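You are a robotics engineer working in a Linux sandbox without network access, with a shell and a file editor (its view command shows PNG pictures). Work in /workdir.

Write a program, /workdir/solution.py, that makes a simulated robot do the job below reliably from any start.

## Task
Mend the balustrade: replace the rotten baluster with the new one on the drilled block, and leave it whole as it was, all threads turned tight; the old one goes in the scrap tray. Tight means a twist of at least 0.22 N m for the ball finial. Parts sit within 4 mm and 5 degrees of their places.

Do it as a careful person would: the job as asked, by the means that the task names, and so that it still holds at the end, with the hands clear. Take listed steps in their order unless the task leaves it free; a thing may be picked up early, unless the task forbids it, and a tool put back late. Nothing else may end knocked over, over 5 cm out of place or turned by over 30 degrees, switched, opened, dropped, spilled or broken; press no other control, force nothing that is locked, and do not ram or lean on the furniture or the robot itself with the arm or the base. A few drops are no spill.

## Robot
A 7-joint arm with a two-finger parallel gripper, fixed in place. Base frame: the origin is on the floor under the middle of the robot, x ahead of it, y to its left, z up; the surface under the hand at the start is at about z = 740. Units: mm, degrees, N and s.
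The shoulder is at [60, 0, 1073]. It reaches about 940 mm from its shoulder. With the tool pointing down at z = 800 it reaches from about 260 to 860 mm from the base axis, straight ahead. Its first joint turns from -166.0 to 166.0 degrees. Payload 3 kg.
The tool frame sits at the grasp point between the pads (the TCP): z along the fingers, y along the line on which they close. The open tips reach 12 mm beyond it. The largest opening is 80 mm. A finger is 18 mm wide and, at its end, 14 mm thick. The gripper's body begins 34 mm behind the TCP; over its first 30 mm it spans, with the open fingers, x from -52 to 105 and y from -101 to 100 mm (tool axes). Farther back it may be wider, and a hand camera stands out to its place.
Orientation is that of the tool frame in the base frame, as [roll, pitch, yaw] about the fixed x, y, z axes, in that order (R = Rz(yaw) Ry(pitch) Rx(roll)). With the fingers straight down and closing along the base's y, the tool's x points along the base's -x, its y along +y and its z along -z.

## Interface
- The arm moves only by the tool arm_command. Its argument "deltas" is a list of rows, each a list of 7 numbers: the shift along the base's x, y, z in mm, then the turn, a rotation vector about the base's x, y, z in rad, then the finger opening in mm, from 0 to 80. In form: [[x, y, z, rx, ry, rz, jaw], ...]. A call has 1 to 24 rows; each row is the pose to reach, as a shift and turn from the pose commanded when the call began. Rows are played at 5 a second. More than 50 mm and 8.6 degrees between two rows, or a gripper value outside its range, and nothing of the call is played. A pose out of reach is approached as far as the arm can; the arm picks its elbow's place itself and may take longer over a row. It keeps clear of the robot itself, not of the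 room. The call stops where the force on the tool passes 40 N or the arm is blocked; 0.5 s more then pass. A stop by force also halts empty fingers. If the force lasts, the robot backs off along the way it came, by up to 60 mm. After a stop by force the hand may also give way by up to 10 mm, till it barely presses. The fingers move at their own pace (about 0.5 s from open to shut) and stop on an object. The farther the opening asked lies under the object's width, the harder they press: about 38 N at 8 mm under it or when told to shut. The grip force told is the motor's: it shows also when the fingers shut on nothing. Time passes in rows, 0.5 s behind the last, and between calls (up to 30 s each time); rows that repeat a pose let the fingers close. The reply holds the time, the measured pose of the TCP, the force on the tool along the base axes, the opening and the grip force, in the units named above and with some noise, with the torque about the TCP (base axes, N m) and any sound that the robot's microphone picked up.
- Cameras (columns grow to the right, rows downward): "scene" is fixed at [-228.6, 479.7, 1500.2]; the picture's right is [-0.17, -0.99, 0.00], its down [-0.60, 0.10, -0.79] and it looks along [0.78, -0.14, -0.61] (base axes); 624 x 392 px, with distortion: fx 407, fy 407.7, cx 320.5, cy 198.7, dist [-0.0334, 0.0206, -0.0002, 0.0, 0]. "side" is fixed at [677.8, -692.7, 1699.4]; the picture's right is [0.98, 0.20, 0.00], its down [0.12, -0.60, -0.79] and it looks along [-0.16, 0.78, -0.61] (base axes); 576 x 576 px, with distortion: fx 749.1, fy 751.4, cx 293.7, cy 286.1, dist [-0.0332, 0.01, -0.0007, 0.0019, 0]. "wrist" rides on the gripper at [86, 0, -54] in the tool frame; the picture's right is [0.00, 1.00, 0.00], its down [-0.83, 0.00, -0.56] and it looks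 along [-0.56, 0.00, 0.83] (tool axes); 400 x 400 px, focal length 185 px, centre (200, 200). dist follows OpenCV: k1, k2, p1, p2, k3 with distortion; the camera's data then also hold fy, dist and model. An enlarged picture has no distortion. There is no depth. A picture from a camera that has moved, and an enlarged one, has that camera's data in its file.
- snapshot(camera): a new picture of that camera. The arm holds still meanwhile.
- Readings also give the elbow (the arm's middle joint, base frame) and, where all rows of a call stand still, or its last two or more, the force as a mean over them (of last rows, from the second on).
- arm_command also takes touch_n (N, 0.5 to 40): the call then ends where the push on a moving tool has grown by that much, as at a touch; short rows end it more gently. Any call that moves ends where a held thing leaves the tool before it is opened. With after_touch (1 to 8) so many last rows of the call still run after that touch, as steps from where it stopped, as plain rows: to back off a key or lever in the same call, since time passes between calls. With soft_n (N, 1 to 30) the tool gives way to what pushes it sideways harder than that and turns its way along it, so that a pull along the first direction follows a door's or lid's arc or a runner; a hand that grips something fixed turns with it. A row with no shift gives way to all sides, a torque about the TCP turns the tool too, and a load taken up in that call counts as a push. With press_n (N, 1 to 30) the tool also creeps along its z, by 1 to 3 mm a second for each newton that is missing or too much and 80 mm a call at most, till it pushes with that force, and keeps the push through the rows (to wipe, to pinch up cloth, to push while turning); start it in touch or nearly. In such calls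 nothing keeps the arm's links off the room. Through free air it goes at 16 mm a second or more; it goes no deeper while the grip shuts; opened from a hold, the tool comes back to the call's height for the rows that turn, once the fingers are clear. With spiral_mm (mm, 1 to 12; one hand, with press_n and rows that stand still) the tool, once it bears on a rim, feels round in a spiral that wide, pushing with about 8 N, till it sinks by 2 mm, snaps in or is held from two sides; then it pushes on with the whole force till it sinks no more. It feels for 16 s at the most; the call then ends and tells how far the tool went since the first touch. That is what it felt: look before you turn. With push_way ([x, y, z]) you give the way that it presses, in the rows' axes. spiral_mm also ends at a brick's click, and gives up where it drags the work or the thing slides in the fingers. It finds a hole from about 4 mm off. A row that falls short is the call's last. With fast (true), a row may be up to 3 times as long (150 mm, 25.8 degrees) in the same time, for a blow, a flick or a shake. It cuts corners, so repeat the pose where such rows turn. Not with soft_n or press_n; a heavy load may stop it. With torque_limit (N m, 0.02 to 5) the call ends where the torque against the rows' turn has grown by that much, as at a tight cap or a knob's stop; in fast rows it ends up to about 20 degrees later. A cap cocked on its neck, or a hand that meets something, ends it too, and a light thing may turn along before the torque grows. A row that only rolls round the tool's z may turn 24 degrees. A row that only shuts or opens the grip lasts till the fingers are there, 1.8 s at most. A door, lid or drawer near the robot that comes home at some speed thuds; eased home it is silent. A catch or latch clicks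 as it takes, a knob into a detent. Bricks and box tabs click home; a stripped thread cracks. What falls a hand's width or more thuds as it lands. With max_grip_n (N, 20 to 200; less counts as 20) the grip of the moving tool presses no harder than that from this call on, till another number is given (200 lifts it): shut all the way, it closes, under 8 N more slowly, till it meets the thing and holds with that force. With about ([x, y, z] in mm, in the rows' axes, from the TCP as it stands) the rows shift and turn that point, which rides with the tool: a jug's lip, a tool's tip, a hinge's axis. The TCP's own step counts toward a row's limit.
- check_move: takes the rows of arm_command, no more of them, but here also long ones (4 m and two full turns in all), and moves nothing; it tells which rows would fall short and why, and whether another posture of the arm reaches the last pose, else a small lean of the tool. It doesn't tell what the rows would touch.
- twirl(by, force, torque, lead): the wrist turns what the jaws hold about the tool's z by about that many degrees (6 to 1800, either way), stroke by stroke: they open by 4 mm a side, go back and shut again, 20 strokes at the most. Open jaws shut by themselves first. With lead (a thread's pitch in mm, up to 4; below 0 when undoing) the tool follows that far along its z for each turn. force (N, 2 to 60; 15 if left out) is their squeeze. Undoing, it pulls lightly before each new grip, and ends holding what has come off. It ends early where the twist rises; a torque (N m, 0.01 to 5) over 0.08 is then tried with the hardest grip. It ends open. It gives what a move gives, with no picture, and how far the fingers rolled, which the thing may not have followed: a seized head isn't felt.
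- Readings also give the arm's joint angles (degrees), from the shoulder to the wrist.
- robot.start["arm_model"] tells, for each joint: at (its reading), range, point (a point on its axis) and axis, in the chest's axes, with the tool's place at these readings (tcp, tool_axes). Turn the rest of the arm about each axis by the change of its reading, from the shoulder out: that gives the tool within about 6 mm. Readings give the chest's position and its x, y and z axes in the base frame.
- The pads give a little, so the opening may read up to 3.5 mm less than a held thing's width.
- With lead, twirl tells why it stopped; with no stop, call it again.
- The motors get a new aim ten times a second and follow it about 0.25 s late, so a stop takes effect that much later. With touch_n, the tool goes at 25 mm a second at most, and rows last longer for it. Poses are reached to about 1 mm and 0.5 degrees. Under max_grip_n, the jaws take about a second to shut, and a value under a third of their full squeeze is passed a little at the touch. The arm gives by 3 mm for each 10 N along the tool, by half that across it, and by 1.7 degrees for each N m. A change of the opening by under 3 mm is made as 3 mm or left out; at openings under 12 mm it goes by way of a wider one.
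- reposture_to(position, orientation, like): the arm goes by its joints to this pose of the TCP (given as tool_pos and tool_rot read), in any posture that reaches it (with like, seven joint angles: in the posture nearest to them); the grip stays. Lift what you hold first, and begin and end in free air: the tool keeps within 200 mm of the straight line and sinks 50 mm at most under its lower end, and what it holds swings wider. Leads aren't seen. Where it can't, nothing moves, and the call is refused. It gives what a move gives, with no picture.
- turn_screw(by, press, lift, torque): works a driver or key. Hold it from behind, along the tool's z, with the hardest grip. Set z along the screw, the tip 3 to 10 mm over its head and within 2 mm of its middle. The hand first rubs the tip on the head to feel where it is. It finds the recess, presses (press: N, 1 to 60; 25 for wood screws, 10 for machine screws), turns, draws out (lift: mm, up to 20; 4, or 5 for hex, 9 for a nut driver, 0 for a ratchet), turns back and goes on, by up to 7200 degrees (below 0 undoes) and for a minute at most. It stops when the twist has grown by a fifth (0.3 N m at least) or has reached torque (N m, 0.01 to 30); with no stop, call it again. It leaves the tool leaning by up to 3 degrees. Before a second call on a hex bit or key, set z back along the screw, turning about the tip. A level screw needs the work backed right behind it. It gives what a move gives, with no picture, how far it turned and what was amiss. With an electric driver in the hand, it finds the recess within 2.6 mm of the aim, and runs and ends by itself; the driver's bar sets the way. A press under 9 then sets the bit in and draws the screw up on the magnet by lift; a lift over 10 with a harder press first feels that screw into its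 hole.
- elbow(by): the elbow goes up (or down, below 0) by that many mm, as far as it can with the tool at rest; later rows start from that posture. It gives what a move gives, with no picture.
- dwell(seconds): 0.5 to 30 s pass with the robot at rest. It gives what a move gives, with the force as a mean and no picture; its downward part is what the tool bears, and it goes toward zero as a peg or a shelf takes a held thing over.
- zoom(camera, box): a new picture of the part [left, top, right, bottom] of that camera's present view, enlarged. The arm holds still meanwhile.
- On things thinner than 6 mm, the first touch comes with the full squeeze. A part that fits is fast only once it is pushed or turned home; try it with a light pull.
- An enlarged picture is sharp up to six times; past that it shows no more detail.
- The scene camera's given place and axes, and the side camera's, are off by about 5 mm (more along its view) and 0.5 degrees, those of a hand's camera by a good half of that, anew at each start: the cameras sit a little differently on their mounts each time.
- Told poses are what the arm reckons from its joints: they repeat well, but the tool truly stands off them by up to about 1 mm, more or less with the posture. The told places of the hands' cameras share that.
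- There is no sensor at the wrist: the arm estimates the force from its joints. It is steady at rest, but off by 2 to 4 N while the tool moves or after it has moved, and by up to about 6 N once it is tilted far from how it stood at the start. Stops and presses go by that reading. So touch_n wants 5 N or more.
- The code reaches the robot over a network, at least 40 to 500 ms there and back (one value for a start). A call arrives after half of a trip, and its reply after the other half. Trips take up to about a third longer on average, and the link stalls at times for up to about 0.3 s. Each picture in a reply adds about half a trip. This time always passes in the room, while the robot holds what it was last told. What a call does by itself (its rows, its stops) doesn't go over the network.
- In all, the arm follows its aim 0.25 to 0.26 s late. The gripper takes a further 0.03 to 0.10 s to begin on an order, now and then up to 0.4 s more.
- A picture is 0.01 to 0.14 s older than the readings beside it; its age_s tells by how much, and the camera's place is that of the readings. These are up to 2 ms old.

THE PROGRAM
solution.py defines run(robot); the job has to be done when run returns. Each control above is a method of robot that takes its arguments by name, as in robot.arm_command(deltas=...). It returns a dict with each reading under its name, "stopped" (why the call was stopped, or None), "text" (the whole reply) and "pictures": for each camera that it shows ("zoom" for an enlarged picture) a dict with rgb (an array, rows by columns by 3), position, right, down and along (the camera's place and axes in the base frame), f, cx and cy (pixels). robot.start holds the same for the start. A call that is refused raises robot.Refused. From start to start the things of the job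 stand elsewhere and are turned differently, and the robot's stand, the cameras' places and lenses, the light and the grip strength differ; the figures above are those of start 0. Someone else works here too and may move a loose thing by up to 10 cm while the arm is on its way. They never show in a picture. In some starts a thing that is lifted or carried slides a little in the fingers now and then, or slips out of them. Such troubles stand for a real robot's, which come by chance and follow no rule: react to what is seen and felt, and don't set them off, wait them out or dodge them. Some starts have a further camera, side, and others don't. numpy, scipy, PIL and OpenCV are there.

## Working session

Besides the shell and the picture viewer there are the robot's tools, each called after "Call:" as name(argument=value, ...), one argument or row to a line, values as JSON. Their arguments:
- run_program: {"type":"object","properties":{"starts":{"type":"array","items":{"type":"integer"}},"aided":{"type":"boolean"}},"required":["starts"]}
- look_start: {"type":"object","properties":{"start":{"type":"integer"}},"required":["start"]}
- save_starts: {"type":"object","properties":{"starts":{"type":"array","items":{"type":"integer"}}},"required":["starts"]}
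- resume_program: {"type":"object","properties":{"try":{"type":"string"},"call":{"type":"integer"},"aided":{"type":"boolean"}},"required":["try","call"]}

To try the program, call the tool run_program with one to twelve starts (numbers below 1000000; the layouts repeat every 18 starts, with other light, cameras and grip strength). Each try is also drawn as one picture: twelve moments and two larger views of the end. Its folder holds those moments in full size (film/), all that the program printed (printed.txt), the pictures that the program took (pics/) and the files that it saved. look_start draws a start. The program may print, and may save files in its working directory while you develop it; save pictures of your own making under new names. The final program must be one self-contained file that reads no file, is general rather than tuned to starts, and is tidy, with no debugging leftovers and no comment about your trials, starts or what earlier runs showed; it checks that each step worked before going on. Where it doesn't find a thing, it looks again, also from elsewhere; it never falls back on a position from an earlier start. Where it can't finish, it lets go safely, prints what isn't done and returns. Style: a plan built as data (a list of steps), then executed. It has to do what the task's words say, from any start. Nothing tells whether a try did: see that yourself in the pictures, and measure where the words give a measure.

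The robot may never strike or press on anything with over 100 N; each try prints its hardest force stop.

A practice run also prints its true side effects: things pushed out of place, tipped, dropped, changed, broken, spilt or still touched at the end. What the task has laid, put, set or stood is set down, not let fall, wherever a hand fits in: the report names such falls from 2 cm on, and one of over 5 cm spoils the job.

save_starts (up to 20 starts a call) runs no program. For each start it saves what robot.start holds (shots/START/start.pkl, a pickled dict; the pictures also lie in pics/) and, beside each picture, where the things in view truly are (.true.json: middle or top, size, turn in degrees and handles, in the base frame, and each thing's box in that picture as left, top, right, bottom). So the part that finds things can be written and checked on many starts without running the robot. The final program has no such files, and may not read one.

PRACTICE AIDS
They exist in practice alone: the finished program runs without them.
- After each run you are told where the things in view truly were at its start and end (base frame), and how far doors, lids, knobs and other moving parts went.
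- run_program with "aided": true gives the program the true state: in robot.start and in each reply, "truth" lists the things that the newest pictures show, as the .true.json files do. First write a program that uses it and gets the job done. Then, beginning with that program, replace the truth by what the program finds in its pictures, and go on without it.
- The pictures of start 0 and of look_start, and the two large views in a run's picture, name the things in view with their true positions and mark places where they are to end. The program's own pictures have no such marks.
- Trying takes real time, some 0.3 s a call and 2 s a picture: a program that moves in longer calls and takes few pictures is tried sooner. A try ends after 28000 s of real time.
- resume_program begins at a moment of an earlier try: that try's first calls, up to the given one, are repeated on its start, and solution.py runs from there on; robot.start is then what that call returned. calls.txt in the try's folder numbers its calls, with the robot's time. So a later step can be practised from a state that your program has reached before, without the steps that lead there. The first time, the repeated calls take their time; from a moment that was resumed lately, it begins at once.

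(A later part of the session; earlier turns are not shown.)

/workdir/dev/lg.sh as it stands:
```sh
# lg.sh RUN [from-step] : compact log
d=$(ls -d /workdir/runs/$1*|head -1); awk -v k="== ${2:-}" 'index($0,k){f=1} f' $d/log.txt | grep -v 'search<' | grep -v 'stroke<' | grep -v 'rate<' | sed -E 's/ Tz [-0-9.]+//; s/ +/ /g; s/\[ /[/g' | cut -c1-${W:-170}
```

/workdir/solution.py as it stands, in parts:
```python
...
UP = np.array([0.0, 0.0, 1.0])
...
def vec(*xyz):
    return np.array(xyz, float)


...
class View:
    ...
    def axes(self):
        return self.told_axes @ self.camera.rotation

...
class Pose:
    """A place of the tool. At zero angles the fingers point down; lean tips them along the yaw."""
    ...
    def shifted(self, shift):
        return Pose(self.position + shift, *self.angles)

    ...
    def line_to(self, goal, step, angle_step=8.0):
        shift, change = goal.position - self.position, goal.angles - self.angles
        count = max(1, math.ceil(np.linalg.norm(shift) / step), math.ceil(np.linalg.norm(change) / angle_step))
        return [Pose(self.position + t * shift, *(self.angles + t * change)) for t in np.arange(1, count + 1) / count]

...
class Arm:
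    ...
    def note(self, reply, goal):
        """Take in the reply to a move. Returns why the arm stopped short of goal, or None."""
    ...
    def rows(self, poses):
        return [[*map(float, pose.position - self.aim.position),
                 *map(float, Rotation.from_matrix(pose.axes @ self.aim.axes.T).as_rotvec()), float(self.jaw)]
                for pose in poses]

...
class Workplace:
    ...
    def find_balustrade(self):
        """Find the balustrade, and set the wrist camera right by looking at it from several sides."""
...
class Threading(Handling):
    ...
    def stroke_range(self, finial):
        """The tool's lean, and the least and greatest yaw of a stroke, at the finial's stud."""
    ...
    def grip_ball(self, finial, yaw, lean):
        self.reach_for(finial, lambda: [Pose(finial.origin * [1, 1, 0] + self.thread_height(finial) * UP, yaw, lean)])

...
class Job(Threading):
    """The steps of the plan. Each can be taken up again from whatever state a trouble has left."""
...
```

```bash
cd /workdir && d=$(ls -d runs/057_start124*); sed -n '345,385p;452,462p' $d/log.txt | grep -v 'search<\|rate<' | sed -E 's/ Tz [-0-9.]+//; s/ +/ /g; s/\[ /[/g' | cut -c1-190; sed -n '60,90p' $d/log.txt | grep -v 'stroke<'| sed -E 's/ Tz [-0-9.]+//; s/ +/ /g; s/\[ /[/g' | cut -c1-170 | tail -12
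```

```text
667.7 #308 == 11 screw the second finial tight
667.7 #309 choose reach_for 40 [-22.4 0. 0. ]
676.1 #310 hop<travel<reach_for 24 [320.3 629.9 907. ] F [-1.8 -1.4 2.2] w 52.0 J 69 33 -2 95 1 51 89 sw 1
678.1 #311 hop<travel<reach_for 5 [319.9 629.6 833.8] F [-0.7 -1. 1. ] w 52.0 J 69 40 -2 95 1 44 88 sw 1
678.1 #312 fit77 confirm<locate v62 second finial 1 0.95 [318.9 630.6 769.9] yaw -59.9 tilt 0.0 d [-1.1 1.1 1.1] 
680.1 #313 hop<reach_for<take 2 [318.8 631.1 811.8] F [-0.8 -0.9 0.7] w 52.0 J 69 42 -1 94 2 42 89 sw 1
683.2 #314 reach_for<take<fetch 9 {'touch_n': 8} [319.3 630.9 770.3] F [1.3 -1.6 0.6] w 52.0 J 69 47 -1 93 2 39 88 sw 1
683.2 #315 fit78 confirm<reach_for v63 second finial 1 0.96 [318.9 630.7 769.4] yaw -59.9 tilt 0.2 d [0.1 0. -0.5] 
685.0 #316 move<reach_for<take 1 [319.2 631.1 769.2] F [0.7 -1.1 0.2] w 52.0 J 69 47 -1 93 2 39 88 sw 1
686.3 #317 shut_on<take<fetch 1 {'max_grip_n': 200} [319.2 631. 769.1] F [0.9 -1.1 0.4] w 32.5 J 69 47 -1 93 2 39 88 sw 1
688.3 #318 pull<lift<_l 5 {'touch_n': 9} [319. 630.9 783. ] F [0. -0.6 -0.3] w 32.5 J 69 46 -1 94 2 40 88 sw 1
690.4 #319 hop<travel<sight_guides 24 [318.8 630.1 950.7] F [0.7 -2.1 0.6] w 24.0 stopped in row 6: the held thing left the tool; the commanded pose is now the measured one heard: thud J 69 
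690.4 #319 !! screw the second finial tight: the second finial slipped out
691.7 #320 recover<g<attempt 1 [318.9 630.3 950.5] F [0.8 -2.2 0.5] w 42.0 heard: thud, thud J 69 30 -1 94 1 56 89 sw 1
693.5 #321 move<recover<g 4 [318.6 630.4 995.4] F [-0.8 -0.5 -0.9] w 42.0 J 69 27 -1 91 0 61 89 sw 0
696.4 #322 hop<travel<look_from_above 10 [226. 581.2 1159.8] F [-1. -2.5 -1.6] w 42.0 J 65 11 7 89 4 84 44 sw -1
700.5 #324 hop<travel<look_from_above 12 [367.3 537.4 1159.3] F [-1. -0.5 -0.8] w 42.0 J 52 13 11 86 -9 84 -52 sw -3
700.5 #325 fit79 confirm<find_anew v65 sill 7 0.86 [586.3 382.2 740. ] yaw 74.5 tilt 0.0 d [0.1 -0.5 -0.2] 
707.6 #326 hop<travel<look_from_above 19 [185. 589.8 1069.5] F [1.6 -0.8 -0.6] w 42.0 J 70 11 6 104 7 67 71 sw 0
711.8 #328 hop<travel<look_from_above 13 [275.5 517.1 1069.9] F [-1.1 -0.7 -0.5] w 42.0 J 59 6 9 109 -5 70 -30 sw -1
716.1 #330 hop<travel<look_from_above 13 [330.7 618.4 1070. ] F [-2.2 -1.2 0.5] w 42.0 J 54 19 16 94 -13 61 -126 sw -6
716.1 #331 == 11 screw the second finial tight
716.1 #332 choose reach_for 40 [71.3 0. 0. ]
724.4 #333 hop<travel<reach_for 17 [260.7 591.2 833.4] F [1.1 -1. 0.3] w 52.0 J 72 32 0 110 0 37 0 sw 0
724.4 #334 fit91 confirm<locate v69 second finial 1 0.92 [260. 591. 769.6] yaw 0.0 tilt 0.1 d [-0.3 -0.2 0.8] 
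726.3 #335 hop<reach_for<take 2 [260.4 591.9 812.1] F [0.5 -1.2 0.5] w 52.0 J 71 34 0 110 0 35 0 sw 0
729.5 #336 reach_for<take<fetch 9 {'touch_n': 8} [260.3 591.5 769.5] F [-0.8 -0.8 1.5] w 52.0 J 71 40 0 108 0 31 0 sw 0
729.5 #337 fit92 confirm<reach_for v70 second finial 1 0.95 [260. 590.6 769.4] yaw 0.0 tilt 0.1 d [0. -0.4 -0.2] 
731.2 #338 move<reach_for<take 1 [260.2 591.4 769.6] F [-0.8 -1. 1.4] w 52.0 J 71 40 0 108 0 31 0 sw 0
732.5 #339 shut_on<take<fetch 1 {'max_grip_n': 200} [260.2 591.4 769.5] F [-1. -1.1 1.5] w 32.5 J 71 40 0 108 0 31 0 sw 0
867.6 #402 == 12 screw the first finial tight
867.6 #403 choose reach_for 65 [91.3 0. 0. ]
875.9 #404 hop<travel<reach_for 24 [259.8 591.1 834.3] F [0.9 0.1 -0.5] w 51.7 J 78 32 -7 110 5 37 -23 sw 4
875.9 #405 fit99 confirm<locate v76 first finial 1 0.03 [263. 599.4 768.9] yaw -40.9 tilt 0.0 d [3. 8.8 0.1] 
881.4 #407 hop<travel<look_from_above 16 [230.3 502.7 1140.6] F [-0.8 -0.3 0.5] w 51.7 J 78 0 -7 106 0 81 0 sw 0
885.5 #409 hop<travel<look_from_above 12 [347.8 561.6 1140. ] F [0.1 -1.3 1.1] w 51.7 J 74 12 -10 92 -6 74 -95 sw 2
891.9 #411 hop<travel<look_from_above 24 [179.5 618.1 1140. ] F [0.1 -1.2 -0.4] w 51.7 J 96 13 -21 91 13 76 82 sw 6
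893.4 #412 hop<travel<look_from_above 3 [171.8 620.9 1140.3] F [-0.8 -1.7 -0.4] w 51.7 J 96 13 -21 92 13 75 90 sw 6
896.4 #414 hop<travel<look_from_above 7 [170.6 535.7 1160.3] F [-0.6 -1.5 -0.2] w 51.7 J 93 0 -17 103 6 81 43 sw 0
900.4 #416 hop<travel<look_from_above 12 [315.1 501.7 1160.2] F [-0.4 -0.7 0. ] w 51.7 J 82 3 -18 100 -5 80 -55 sw 0
900.4 #417 fit100 confirm<find_anew v82 sill 8 0.86 [585.6 385.5 740.1] yaw 73.9 tilt 0.0 d [-0.1 1.4 -0.2] 
168.9 #77 pull<lift<_l 5 {'touch_n': 9} [551.4 250.3 994.4] F [-0.2 -1. -1. ] w 32.6 J 7 6 19 123 -2 50 -188 sw -2
168.9 #78 choose parking 120 [101.3 0. 0.3]
180.6 #79 hop<travel<set_down 24 [260.1 589.4 938.3] F [0. -0.1 0.3] w 32.5 J 47 23 25 109 -12 49 -22 sw -11
183.0 #80 hop<travel<set_down 7 [260.1 589.9 822.8] F [0.8 -2.2 0. ] w 32.5 J 50 35 21 110 -19 38 -17 sw -14
183.0 #81 fit9 check_hold<set_down v15 first finial 1 0.97 [260. 591.5 822.8] yaw -40.9 tilt 2.0 d [-0. 1.1 -0. ] 
185.4 #82 move<set_down<take_off_finial 1 [260.6 588. 818.4] F [-0.2 -1.2 0.5] w 32.5 J 49 35 21 111 -19 34 -17 sw -14
189.3 #83 set_down<take_off_finial<f 10 {'touch_n': 6} [260.1 589. 769.3] F [0.4 -1. 1.8] w 32.5 stopped in row 10: the force on the tool changed by as much as was asked;
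190.6 #84 let_go<release<set_down 1 [260.1 588.3 769.2] F [0.9 -0.5 1.3] w 52.4 J 52 41 18 109 -22 30 -15 sw -15
192.3 #85 move<release<set_down 4 [260.1 587.2 814.3] F [-0.2 -0.7 -2. ] w 52.4 J 49 35 21 111 -20 34 -17 sw -14
192.3 #85 == 3 unscrew the second finial
192.3 #85 choose reach_for -27 [-57.7 0. 0. ]
198.5 #86 hop<travel<reach_for 24 [567.6 530.6 1038.2] F [-0.6 -0.2 0. ] w 52.4 J 44 36 3 70 -2 73 81 sw -2
```

View /workdir/runs/057_start124/film.png

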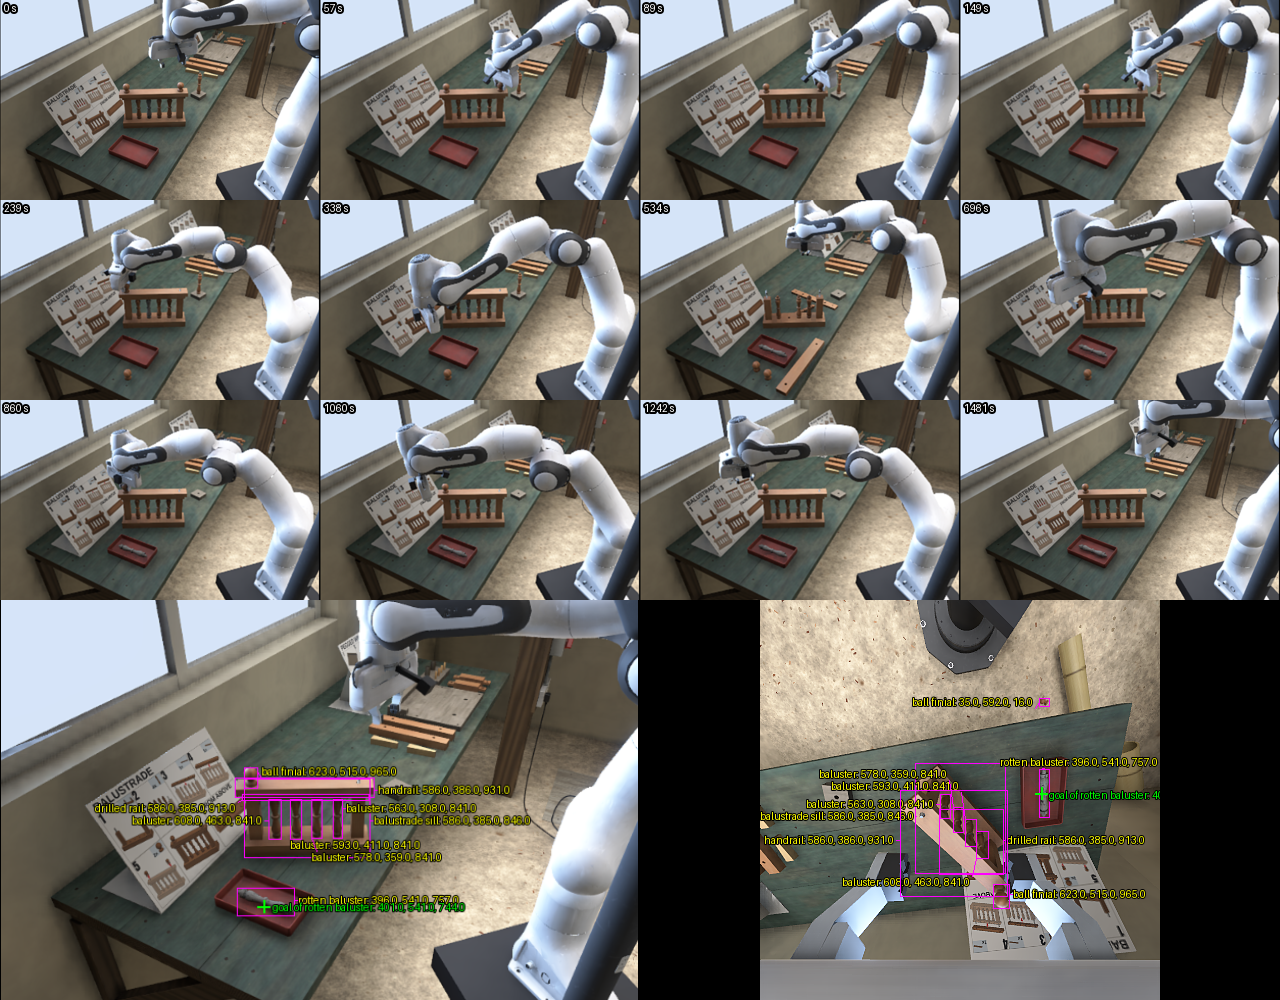

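```bash
cd /workdir && d=$(ls -d runs/057_start118*); sed -n '245,258p;365,373p;403,545p' $d/log.txt | grep -v 'search<\|rate<' | sed -E 's/ Tz [-0-9.]+//; s/ +/ /g; s/\[ /[/g' | cut -c1-170 | grep -v 'look_from_above' | head -70
```

```text
550.8 #234 hop<reach_for<take 6 [800.1 242.8 962.2] F [0.1 -0.8 1.4] w 61.9 J 21 52 -5 54 4 73 -92 sw 5
553.7 #235 reach_for<take<take_off_rail 9 {'touch_n': 8} [800.3 242.4 920.7] F [-0.7 0.4 3.5] w 61.9 J 20 54 -5 57 4 68 -92 sw 4
553.7 #236 fit25 confirm<reach_for v27 drilled rail 1 0.94 [800.2 242.5 913. ] yaw 108.3 tilt 0.2 d [0.1 -0.1 0. ] 
554.9 #237 move<reach_for<take 1 [800.2 242.7 920.9] F [-0.8 -0.1 2.6] w 61.9 J 21 54 -5 57 4 69 -91 sw 5
556.0 #238 shut_on<take<take_off_rail 1 {'max_grip_n': 200} [800.2 242.5 920.9] F [-1.2 -0.2 2.6] w 37.6 J 21 54 -5 57 4 69 -91 sw 5
559.6 #239 pull<lift<_l 11 {'touch_n': 9} [800.6 242.1 979.4] F [-0.9 -1.6 0.1] w 37.6 J 20 52 -5 52 3 76 -91 sw 5
559.6 #240 choose parking 131 [97.8 -0.1 0.2]
563.5 #241 hop<travel<set_down 24 [683.1 345.2 1040.3] F [-0.4 -1.2 0.8] w 28.7 stopped in row 8: the held thing left the tool; the commanded pose is now the measured one
563.5 #241 !! lift the drilled rail off: the drilled rail slipped out
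570.6 #245 fit26 confirm<find_anew v29 sill 5 0.84 [799.4 242.8 740. ] yaw 108.5 tilt 0.2 d [-0.2 -0.1 0.1] 
595.5 #251 == 5 lift the drilled rail off
595.5 #251 == 6 find the rotten baluster
664.7 #279 == 8 put the new baluster in
664.7 #280 choose reach_for 40 [-85.8 0. 0. ]
671.0 #281 hop<travel<reach_for 24 [592.5 38.9 963. ] F [1. -1.6 1.3] w 42.3 J 18 5 -14 128 2 45 88 sw 1
672.1 #282 hop<travel<reach_for 2 [592.5 38.8 944.9] F [-0.7 -1.9 0.4] w 42.3 J 18 7 -14 129 3 43 87 sw 2
672.1 #283 fit148 confirm<locate v42 new baluster 2 0.84 [593.9 38.7 828.8] yaw 0.0 tilt 0.0 d [1.2 -0.3 -0.1] 
673.5 #284 hop<reach_for<take 2 [593.8 38.6 921.4] F [-0.7 -1. 2. ] w 42.3 J 17 10 -13 129 4 40 87 sw 2
676.5 #285 reach_for<take<put_baluster_in 9 {'touch_n': 8} [594.1 38.3 880. ] F [-0.2 -0.4 0.7] w 42.3 J 20 15 -16 130 8 34 84 sw 5
676.5 #286 fit149 confirm<reach_for v43 new baluster 1 0.96 [593.9 38.4 828.5] yaw -0.0 tilt 0.2 d [0. -0.3 -0.3] 
677.7 #287 move<reach_for<take 1 [594.1 38.4 880.2] F [-0.1 -0.4 0.7] w 42.3 J 20 15 -16 130 8 34 84 sw 5
678.8 #288 shut_on<take<put_baluster_in 1 {'max_grip_n': 200} [594.1 38.4 879.6] F [-0.7 -0.1 0.5] w 24.1 J 20 15 -16 130 8 34 84 sw 5
681.1 #289 pull<lift<_l 7 {'touch_n': 9} [594.3 38.4 906.4] F [0.6 -1.6 0.3] w 24.1 J 21 12 -17 130 6 38 85 sw 4
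681.1 #290 choose seat_yaw 12 [-11.6 -0.3 0.2]
685.4 #291 hop<travel<sight_guides 24 [700.9 189.3 1154.8] F [-1.2 0.3 3.2] w 15.3 stopped in row 16: the held thing left the tool; the commanded pose is now the measured
685.4 #291 !! put the new baluster in: the new baluster slipped out
691.5 #295 fit150 confirm<find_anew v45 sill 4 0.79 [800.2 243. 739.5] yaw 108.5 tilt 0.2 d [0.5 0. 0.1] 
725.6 #306 fit171 confirm<find_anew v50 sill 4 0.79 [799.8 243.1 739.9] yaw 108.4 tilt 0.2 d [-0.4 0.1 0.4] 
789.9 #330 fit192 confirm<find_anew v61 sill 4 0.76 [799.9 242.9 740. ] yaw 108.5 tilt 0.2 d [0.1 -0.2 0.2] 
834.8 #337 !! put the new baluster in: the new baluster is not to be found
855.7 #342 fit213 confirm<find_anew v66 sill 4 0.80 [799.7 242.9 739.9] yaw 108.5 tilt 0.2 d [-0.1 -0. -0.2] 
872.7 #348 == 8 put the new baluster in
872.7 #349 choose reach_for -82 [50.9 0. 0. ]
888.9 #350 hop<travel<reach_for 24 [770.7 276.9 868.4] F [0.7 0.2 11.4] w 42.3 J 21 52 0 68 -1 58 -29 sw 0
889.8 #351 hop<travel<reach_for 1 [770.3 276.9 868.1] F [0.6 -0.8 11.4] w 42.3 J 21 52 0 68 -1 58 -28 sw 0
889.8 #352 fit234 confirm<locate v70 new baluster 1 0.86 [737.2 236. 781. ] yaw 140.4 tilt 78.9 d [-0.1 -0.4 -0.4] 
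891.2 #353 hop<reach_for<take 2 [775. 277.4 864.3] F [-1.4 1.3 37.2] w 42.3 J 22 52 -1 69 -3 55 -27 sw 0
891.2 #353 !! put the new baluster in: the arm was stopped (the pose was not reached)
892.4 #354 recover<g<attempt 1 [775.1 277.2 863.8] F [-0.6 2.3 35.7] w 60.4 J 22 52 -1 69 -3 55 -27 sw 0
894.0 #355 move<recover<g 4 [765.8 277. 884.2] F [-1.4 -0.4 2. ] w 60.4 J 20 50 0 69 0 59 -29 sw 0
894.0 #355 !! put the new baluster in: the arm was stopped (the pose was not reached)
898.0 #356 !! Not done: put the new baluster in; put the drilled rail back; put the handrail back; screw the second finial tight; screw the first finial tight; set the ba
```

View /workdir/runs/057_start118/film.png

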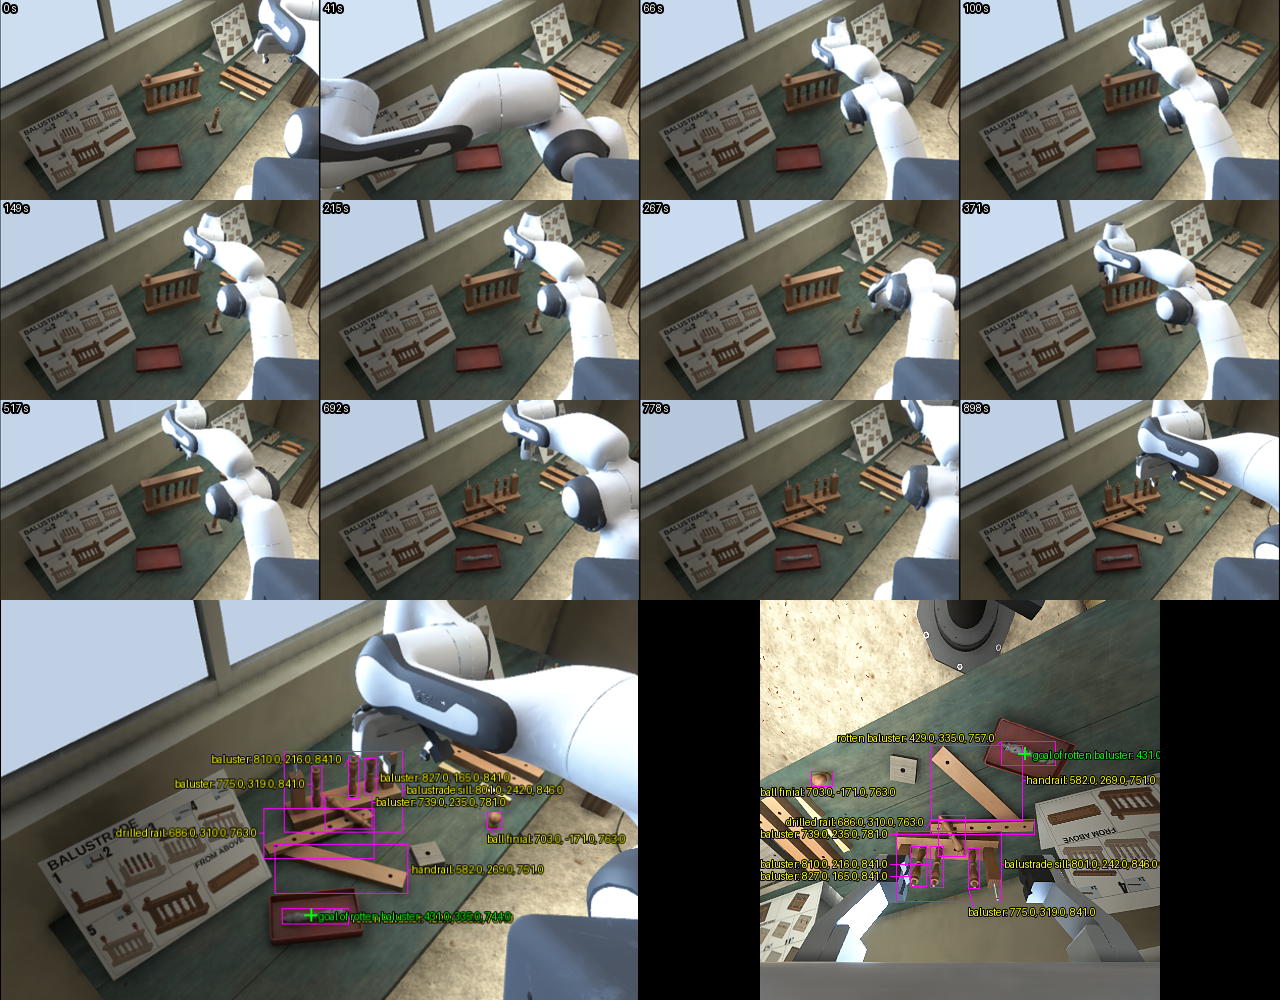

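```bash
cd /workdir && cat dev/x_stroke.py dev/gl.py; python3 dev/gl.py | tail -12 | cut -c1-220; sed -n '92,100p' runs/057_start119/calls.txt | cut -c1-200; grep -n '#9[2-8] ' runs/057_start119/log.txt | cut -c1-220; ls runs | tail -5
```

```text
def run(robot):
    def state(r):
        return [(t['name'][-6:], t['yaw'], t.get('tilt'), t['centre']) for t in r.get('truth', []) if 'sill' in t['name'] or ('finial' in t['name'] and t['centre'][2] > 900)]
    r = robot.arm_command(deltas=[[0,0,0,0,0,0,24.0]], max_grip_n=200)
    print(r['text'], list(r['pictures']), state(r))
    r = robot.zoom(camera='wrist', box=[100, 170, 300, 370]); print(state(r))
    r = robot.dwell(seconds=1); print(r['text'][:300])
import re,glob,sys
n=0
for f in sorted(glob.glob('runs/*/log.txt')):
    L=open(f).read().split('\n')
    for i,l in enumerate(L):
        if re.search(r'shut_on<(unscrew|tighten|loosen)',l):
            n+=1
            m=re.search(r'\[([^]]*)\] F \[([^]]*)\] Tz (\S+) w (\S+)',l)
            F=[float(x) for x in m.group(2).split()]; w=float(m.group(4))
            if w>35.2 or w<31 or max(map(abs,F))>8 or 'stopped' in l:
                print(f.split('/')[1], re.sub(r' +',' ',l)[:170])
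        elif 'FORCE' in l: print(f.split('/')[1], 'FORCE', re.sub(r' +',' ',L[i+1])[:150])
print(n)
034_start32  68.9 #31 shut_on<unscrew<take_off_finial 1 {'max_grip_n': 200} [401.4 233.5 971.9] F [-1.7 -0.3 1.6] Tz 0.01 w 33.0 stopped in row 1: the force on the tool passed its li
034_start32  87.7 #39 shut_on<unscrew<take_off_finial 1 {'max_grip_n': 200} [401.6 234.2 973.8] F [-2.7 -2.2 0.1] Tz 0.0 w 33.5 stopped in row 1: the force on the tool passed its lim
034_start32  96.8 #43 shut_on<unscrew<take_off_finial 1 {'max_grip_n': 200} [401.4 234.7 974.9] F [-0.3 -0.1 -0.9] Tz 0.03 w 35.4 stopped in row 1: the force on the tool passed its l
057_start119 187.9 #96 shut_on<loosen<unscrew 1 {'max_grip_n': 200} [ 574.4 -127.8 972.4] F [2. 6. 8.1] Tz -0.26 w 53.0 J -10 4 -3 129 0 46 100 sw 0
057_start122 FORCE 223.9 #123 shut_on<unscrew<take_off_finial 1 {'max_grip_n': 200} [667.6 254. 971.7] F [ 0.2 -0.1 0.7] Tz 0.0 w 33.9 stopped in row 1: the force on the
057_start122 223.9 #123 shut_on<unscrew<take_off_finial 1 {'max_grip_n': 200} [667.6 254. 971.7] F [ 0.2 -0.1 0.7] Tz 0.0 w 33.9 stopped in row 1: the force on the tool passed its lim
2305
92 182.8 s arm_command
93 185.6 s arm_command
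94 185.8 s zoom
95 186.8 s arm_command
96 187.9 s arm_command
97 189.4 s arm_command
98 190.9 s arm_command
99 191.9 s arm_command
100 193.4 s arm_command
97:182.8 #92    hop<reach_for<grip_ball 2  [ 572.5 -128.7 1011.2] F [-2.1 -0.5  0.6] Tz -0.03 w 51.7   J -10 0 -3 126 0 52 100 sw 0
98:185.6 #93    reach_for<grip_ball<loosen 9 {'touch_n': 8} [ 573.2 -128.9  970.1] F [-1.1  0.6  0.6] Tz -0.02 w 51.7   J -10 4 -3 129 0 46 100 sw 0
99:185.6 #94 fit12 confirm<reach_for v17 second finial 1 0.83 [ 573.5 -129.4  970.3] yaw 134.2 tilt 0.1 d [0.  0.2 0.4] 
100:186.8 #95    move<reach_for<grip_ball 1  [ 573.2 -128.9  970.2] F [-1.2  0.4  0.7] Tz -0.01 w 51.7   J -10 4 -3 129 0 46 100 sw 0
101:187.9 #96    shut_on<loosen<unscrew 1 {'max_grip_n': 200} [ 574.4 -127.8  972.4] F [2.  6.  8.1] Tz -0.26 w 53.0   J -10 4 -3 129 0 46 100 sw 0
102:187.9 #96 !! unscrew the second finial: the fingers did not get hold of the second finial
103:189.4 #97    recover<g<attempt 1  [ 573.7 -127.4  974.2] F [-1.8  0.4  0. ] Tz -0.01 w 71.1   J -10 4 -3 129 0 47 100 sw 0
104:190.9 #98    move<recover<g 4  [ 572.6 -128.7 1014.6] F [-0.7 -0.5  0.1] Tz 0.04 w 71.1   J -10 0 -3 126 0 52 100 sw 0
105:190.9 #98 !! unscrew the second finial: the arm was stopped (the pose was not reached)
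057_start123
057_start124
057_start125
057_start127
058_start119
```

```bash
cd /workdir && cat > dev/x_jolt.py <<'EOF'


import json
def run(robot):
    job = Job(robot); job.find_balustrade(); arm = job.arm
    fs = [job.parts[n] for n in ('first finial', 'second finial')]
    f = min(fs, key=lambda f: np.linalg.norm(f.origin[:2]))
    lean, low, high = job.stroke_range(f)
    yaw = (low + high) / 2
    job.grip_ball(f, yaw, lean)
    ball = f.origin.copy()
    rng = np.random.default_rng(int(abs(ball[0]) * 1000))
    out = open('jolt.jsonl', 'w')
    def truth():
        r = robot.zoom(camera='wrist', box=[60, 100, 340, 380])
        ts = [t for t in r.get('truth', []) if 'finial' in t['name'] and np.linalg.norm(vec(*t['centre']) - ball) < 40]
        return (ts[0]['centre'], ts[0]['yaw']) if ts else None
    tr = truth()
    for k in range(380):
        v = 'ABCD'[(k // 5) % 4]
        yaw = float(np.clip(yaw + rng.uniform(-5, 5), (low + high) / 2 - 25, (low + high) / 2 + 25))
        dx, dy, dz = rng.uniform(-0.7, 0.7, 3); dl = dr = 0.0
        if v == 'C': dx, dz = rng.uniform(-4, 4), rng.uniform(-6, 6)
        if v == 'D': dl, dr = rng.uniform(2, 6), rng.uniform(-3, 3)
        p = Pose(ball + dz * UP, yaw, lean + dl, dr); p = p.shifted(dx * p.axes[:, 0] + dy * p.axes[:, 1])
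        arm.jaw = 46; rows = arm.rows([arm.aim] + arm.aim.line_to(p, 8, 8.0) + [p])
        arm.jaw = 24; rows += arm.rows([p])
        r = robot.arm_command(deltas=rows, max_grip_n=20 if v == 'B' else 200)
        arm.note(r, p)
        e = dict(k=k, v=v, yaw=yaw, d=[dx, dy, dz], dl=dl, dr=dr, lean=lean, w=r['gripper_width'], g=r['gripper_force'], F=r['ft_force'], T=r['torque'], pos=r['tool_pos'], goal=list(p.position), st=r['stopped'], snd=r.get('sound'), tr=tr)
        odd = r['stopped'] or not 30.5 < e['w'] < 35.2 or np.linalg.norm(r['ft_force']) > 12
        if odd or k % 20 == 19:
            tr = e['after'] = truth()
            if tr: ball[:2] = tr[0][:2] if np.linalg.norm(vec(*tr[0])[:2] - ball[:2]) > 2.5 else ball[:2]
        e['odd'] = bool(odd)
        out.write(json.dumps(e) + '\n'); out.flush()
EOF
cat src/[1-9]*.py dev/x_jolt.py > solution.py; python3 -c "import solution"; rm -rf __pycache__
```

```text
(no output)
```

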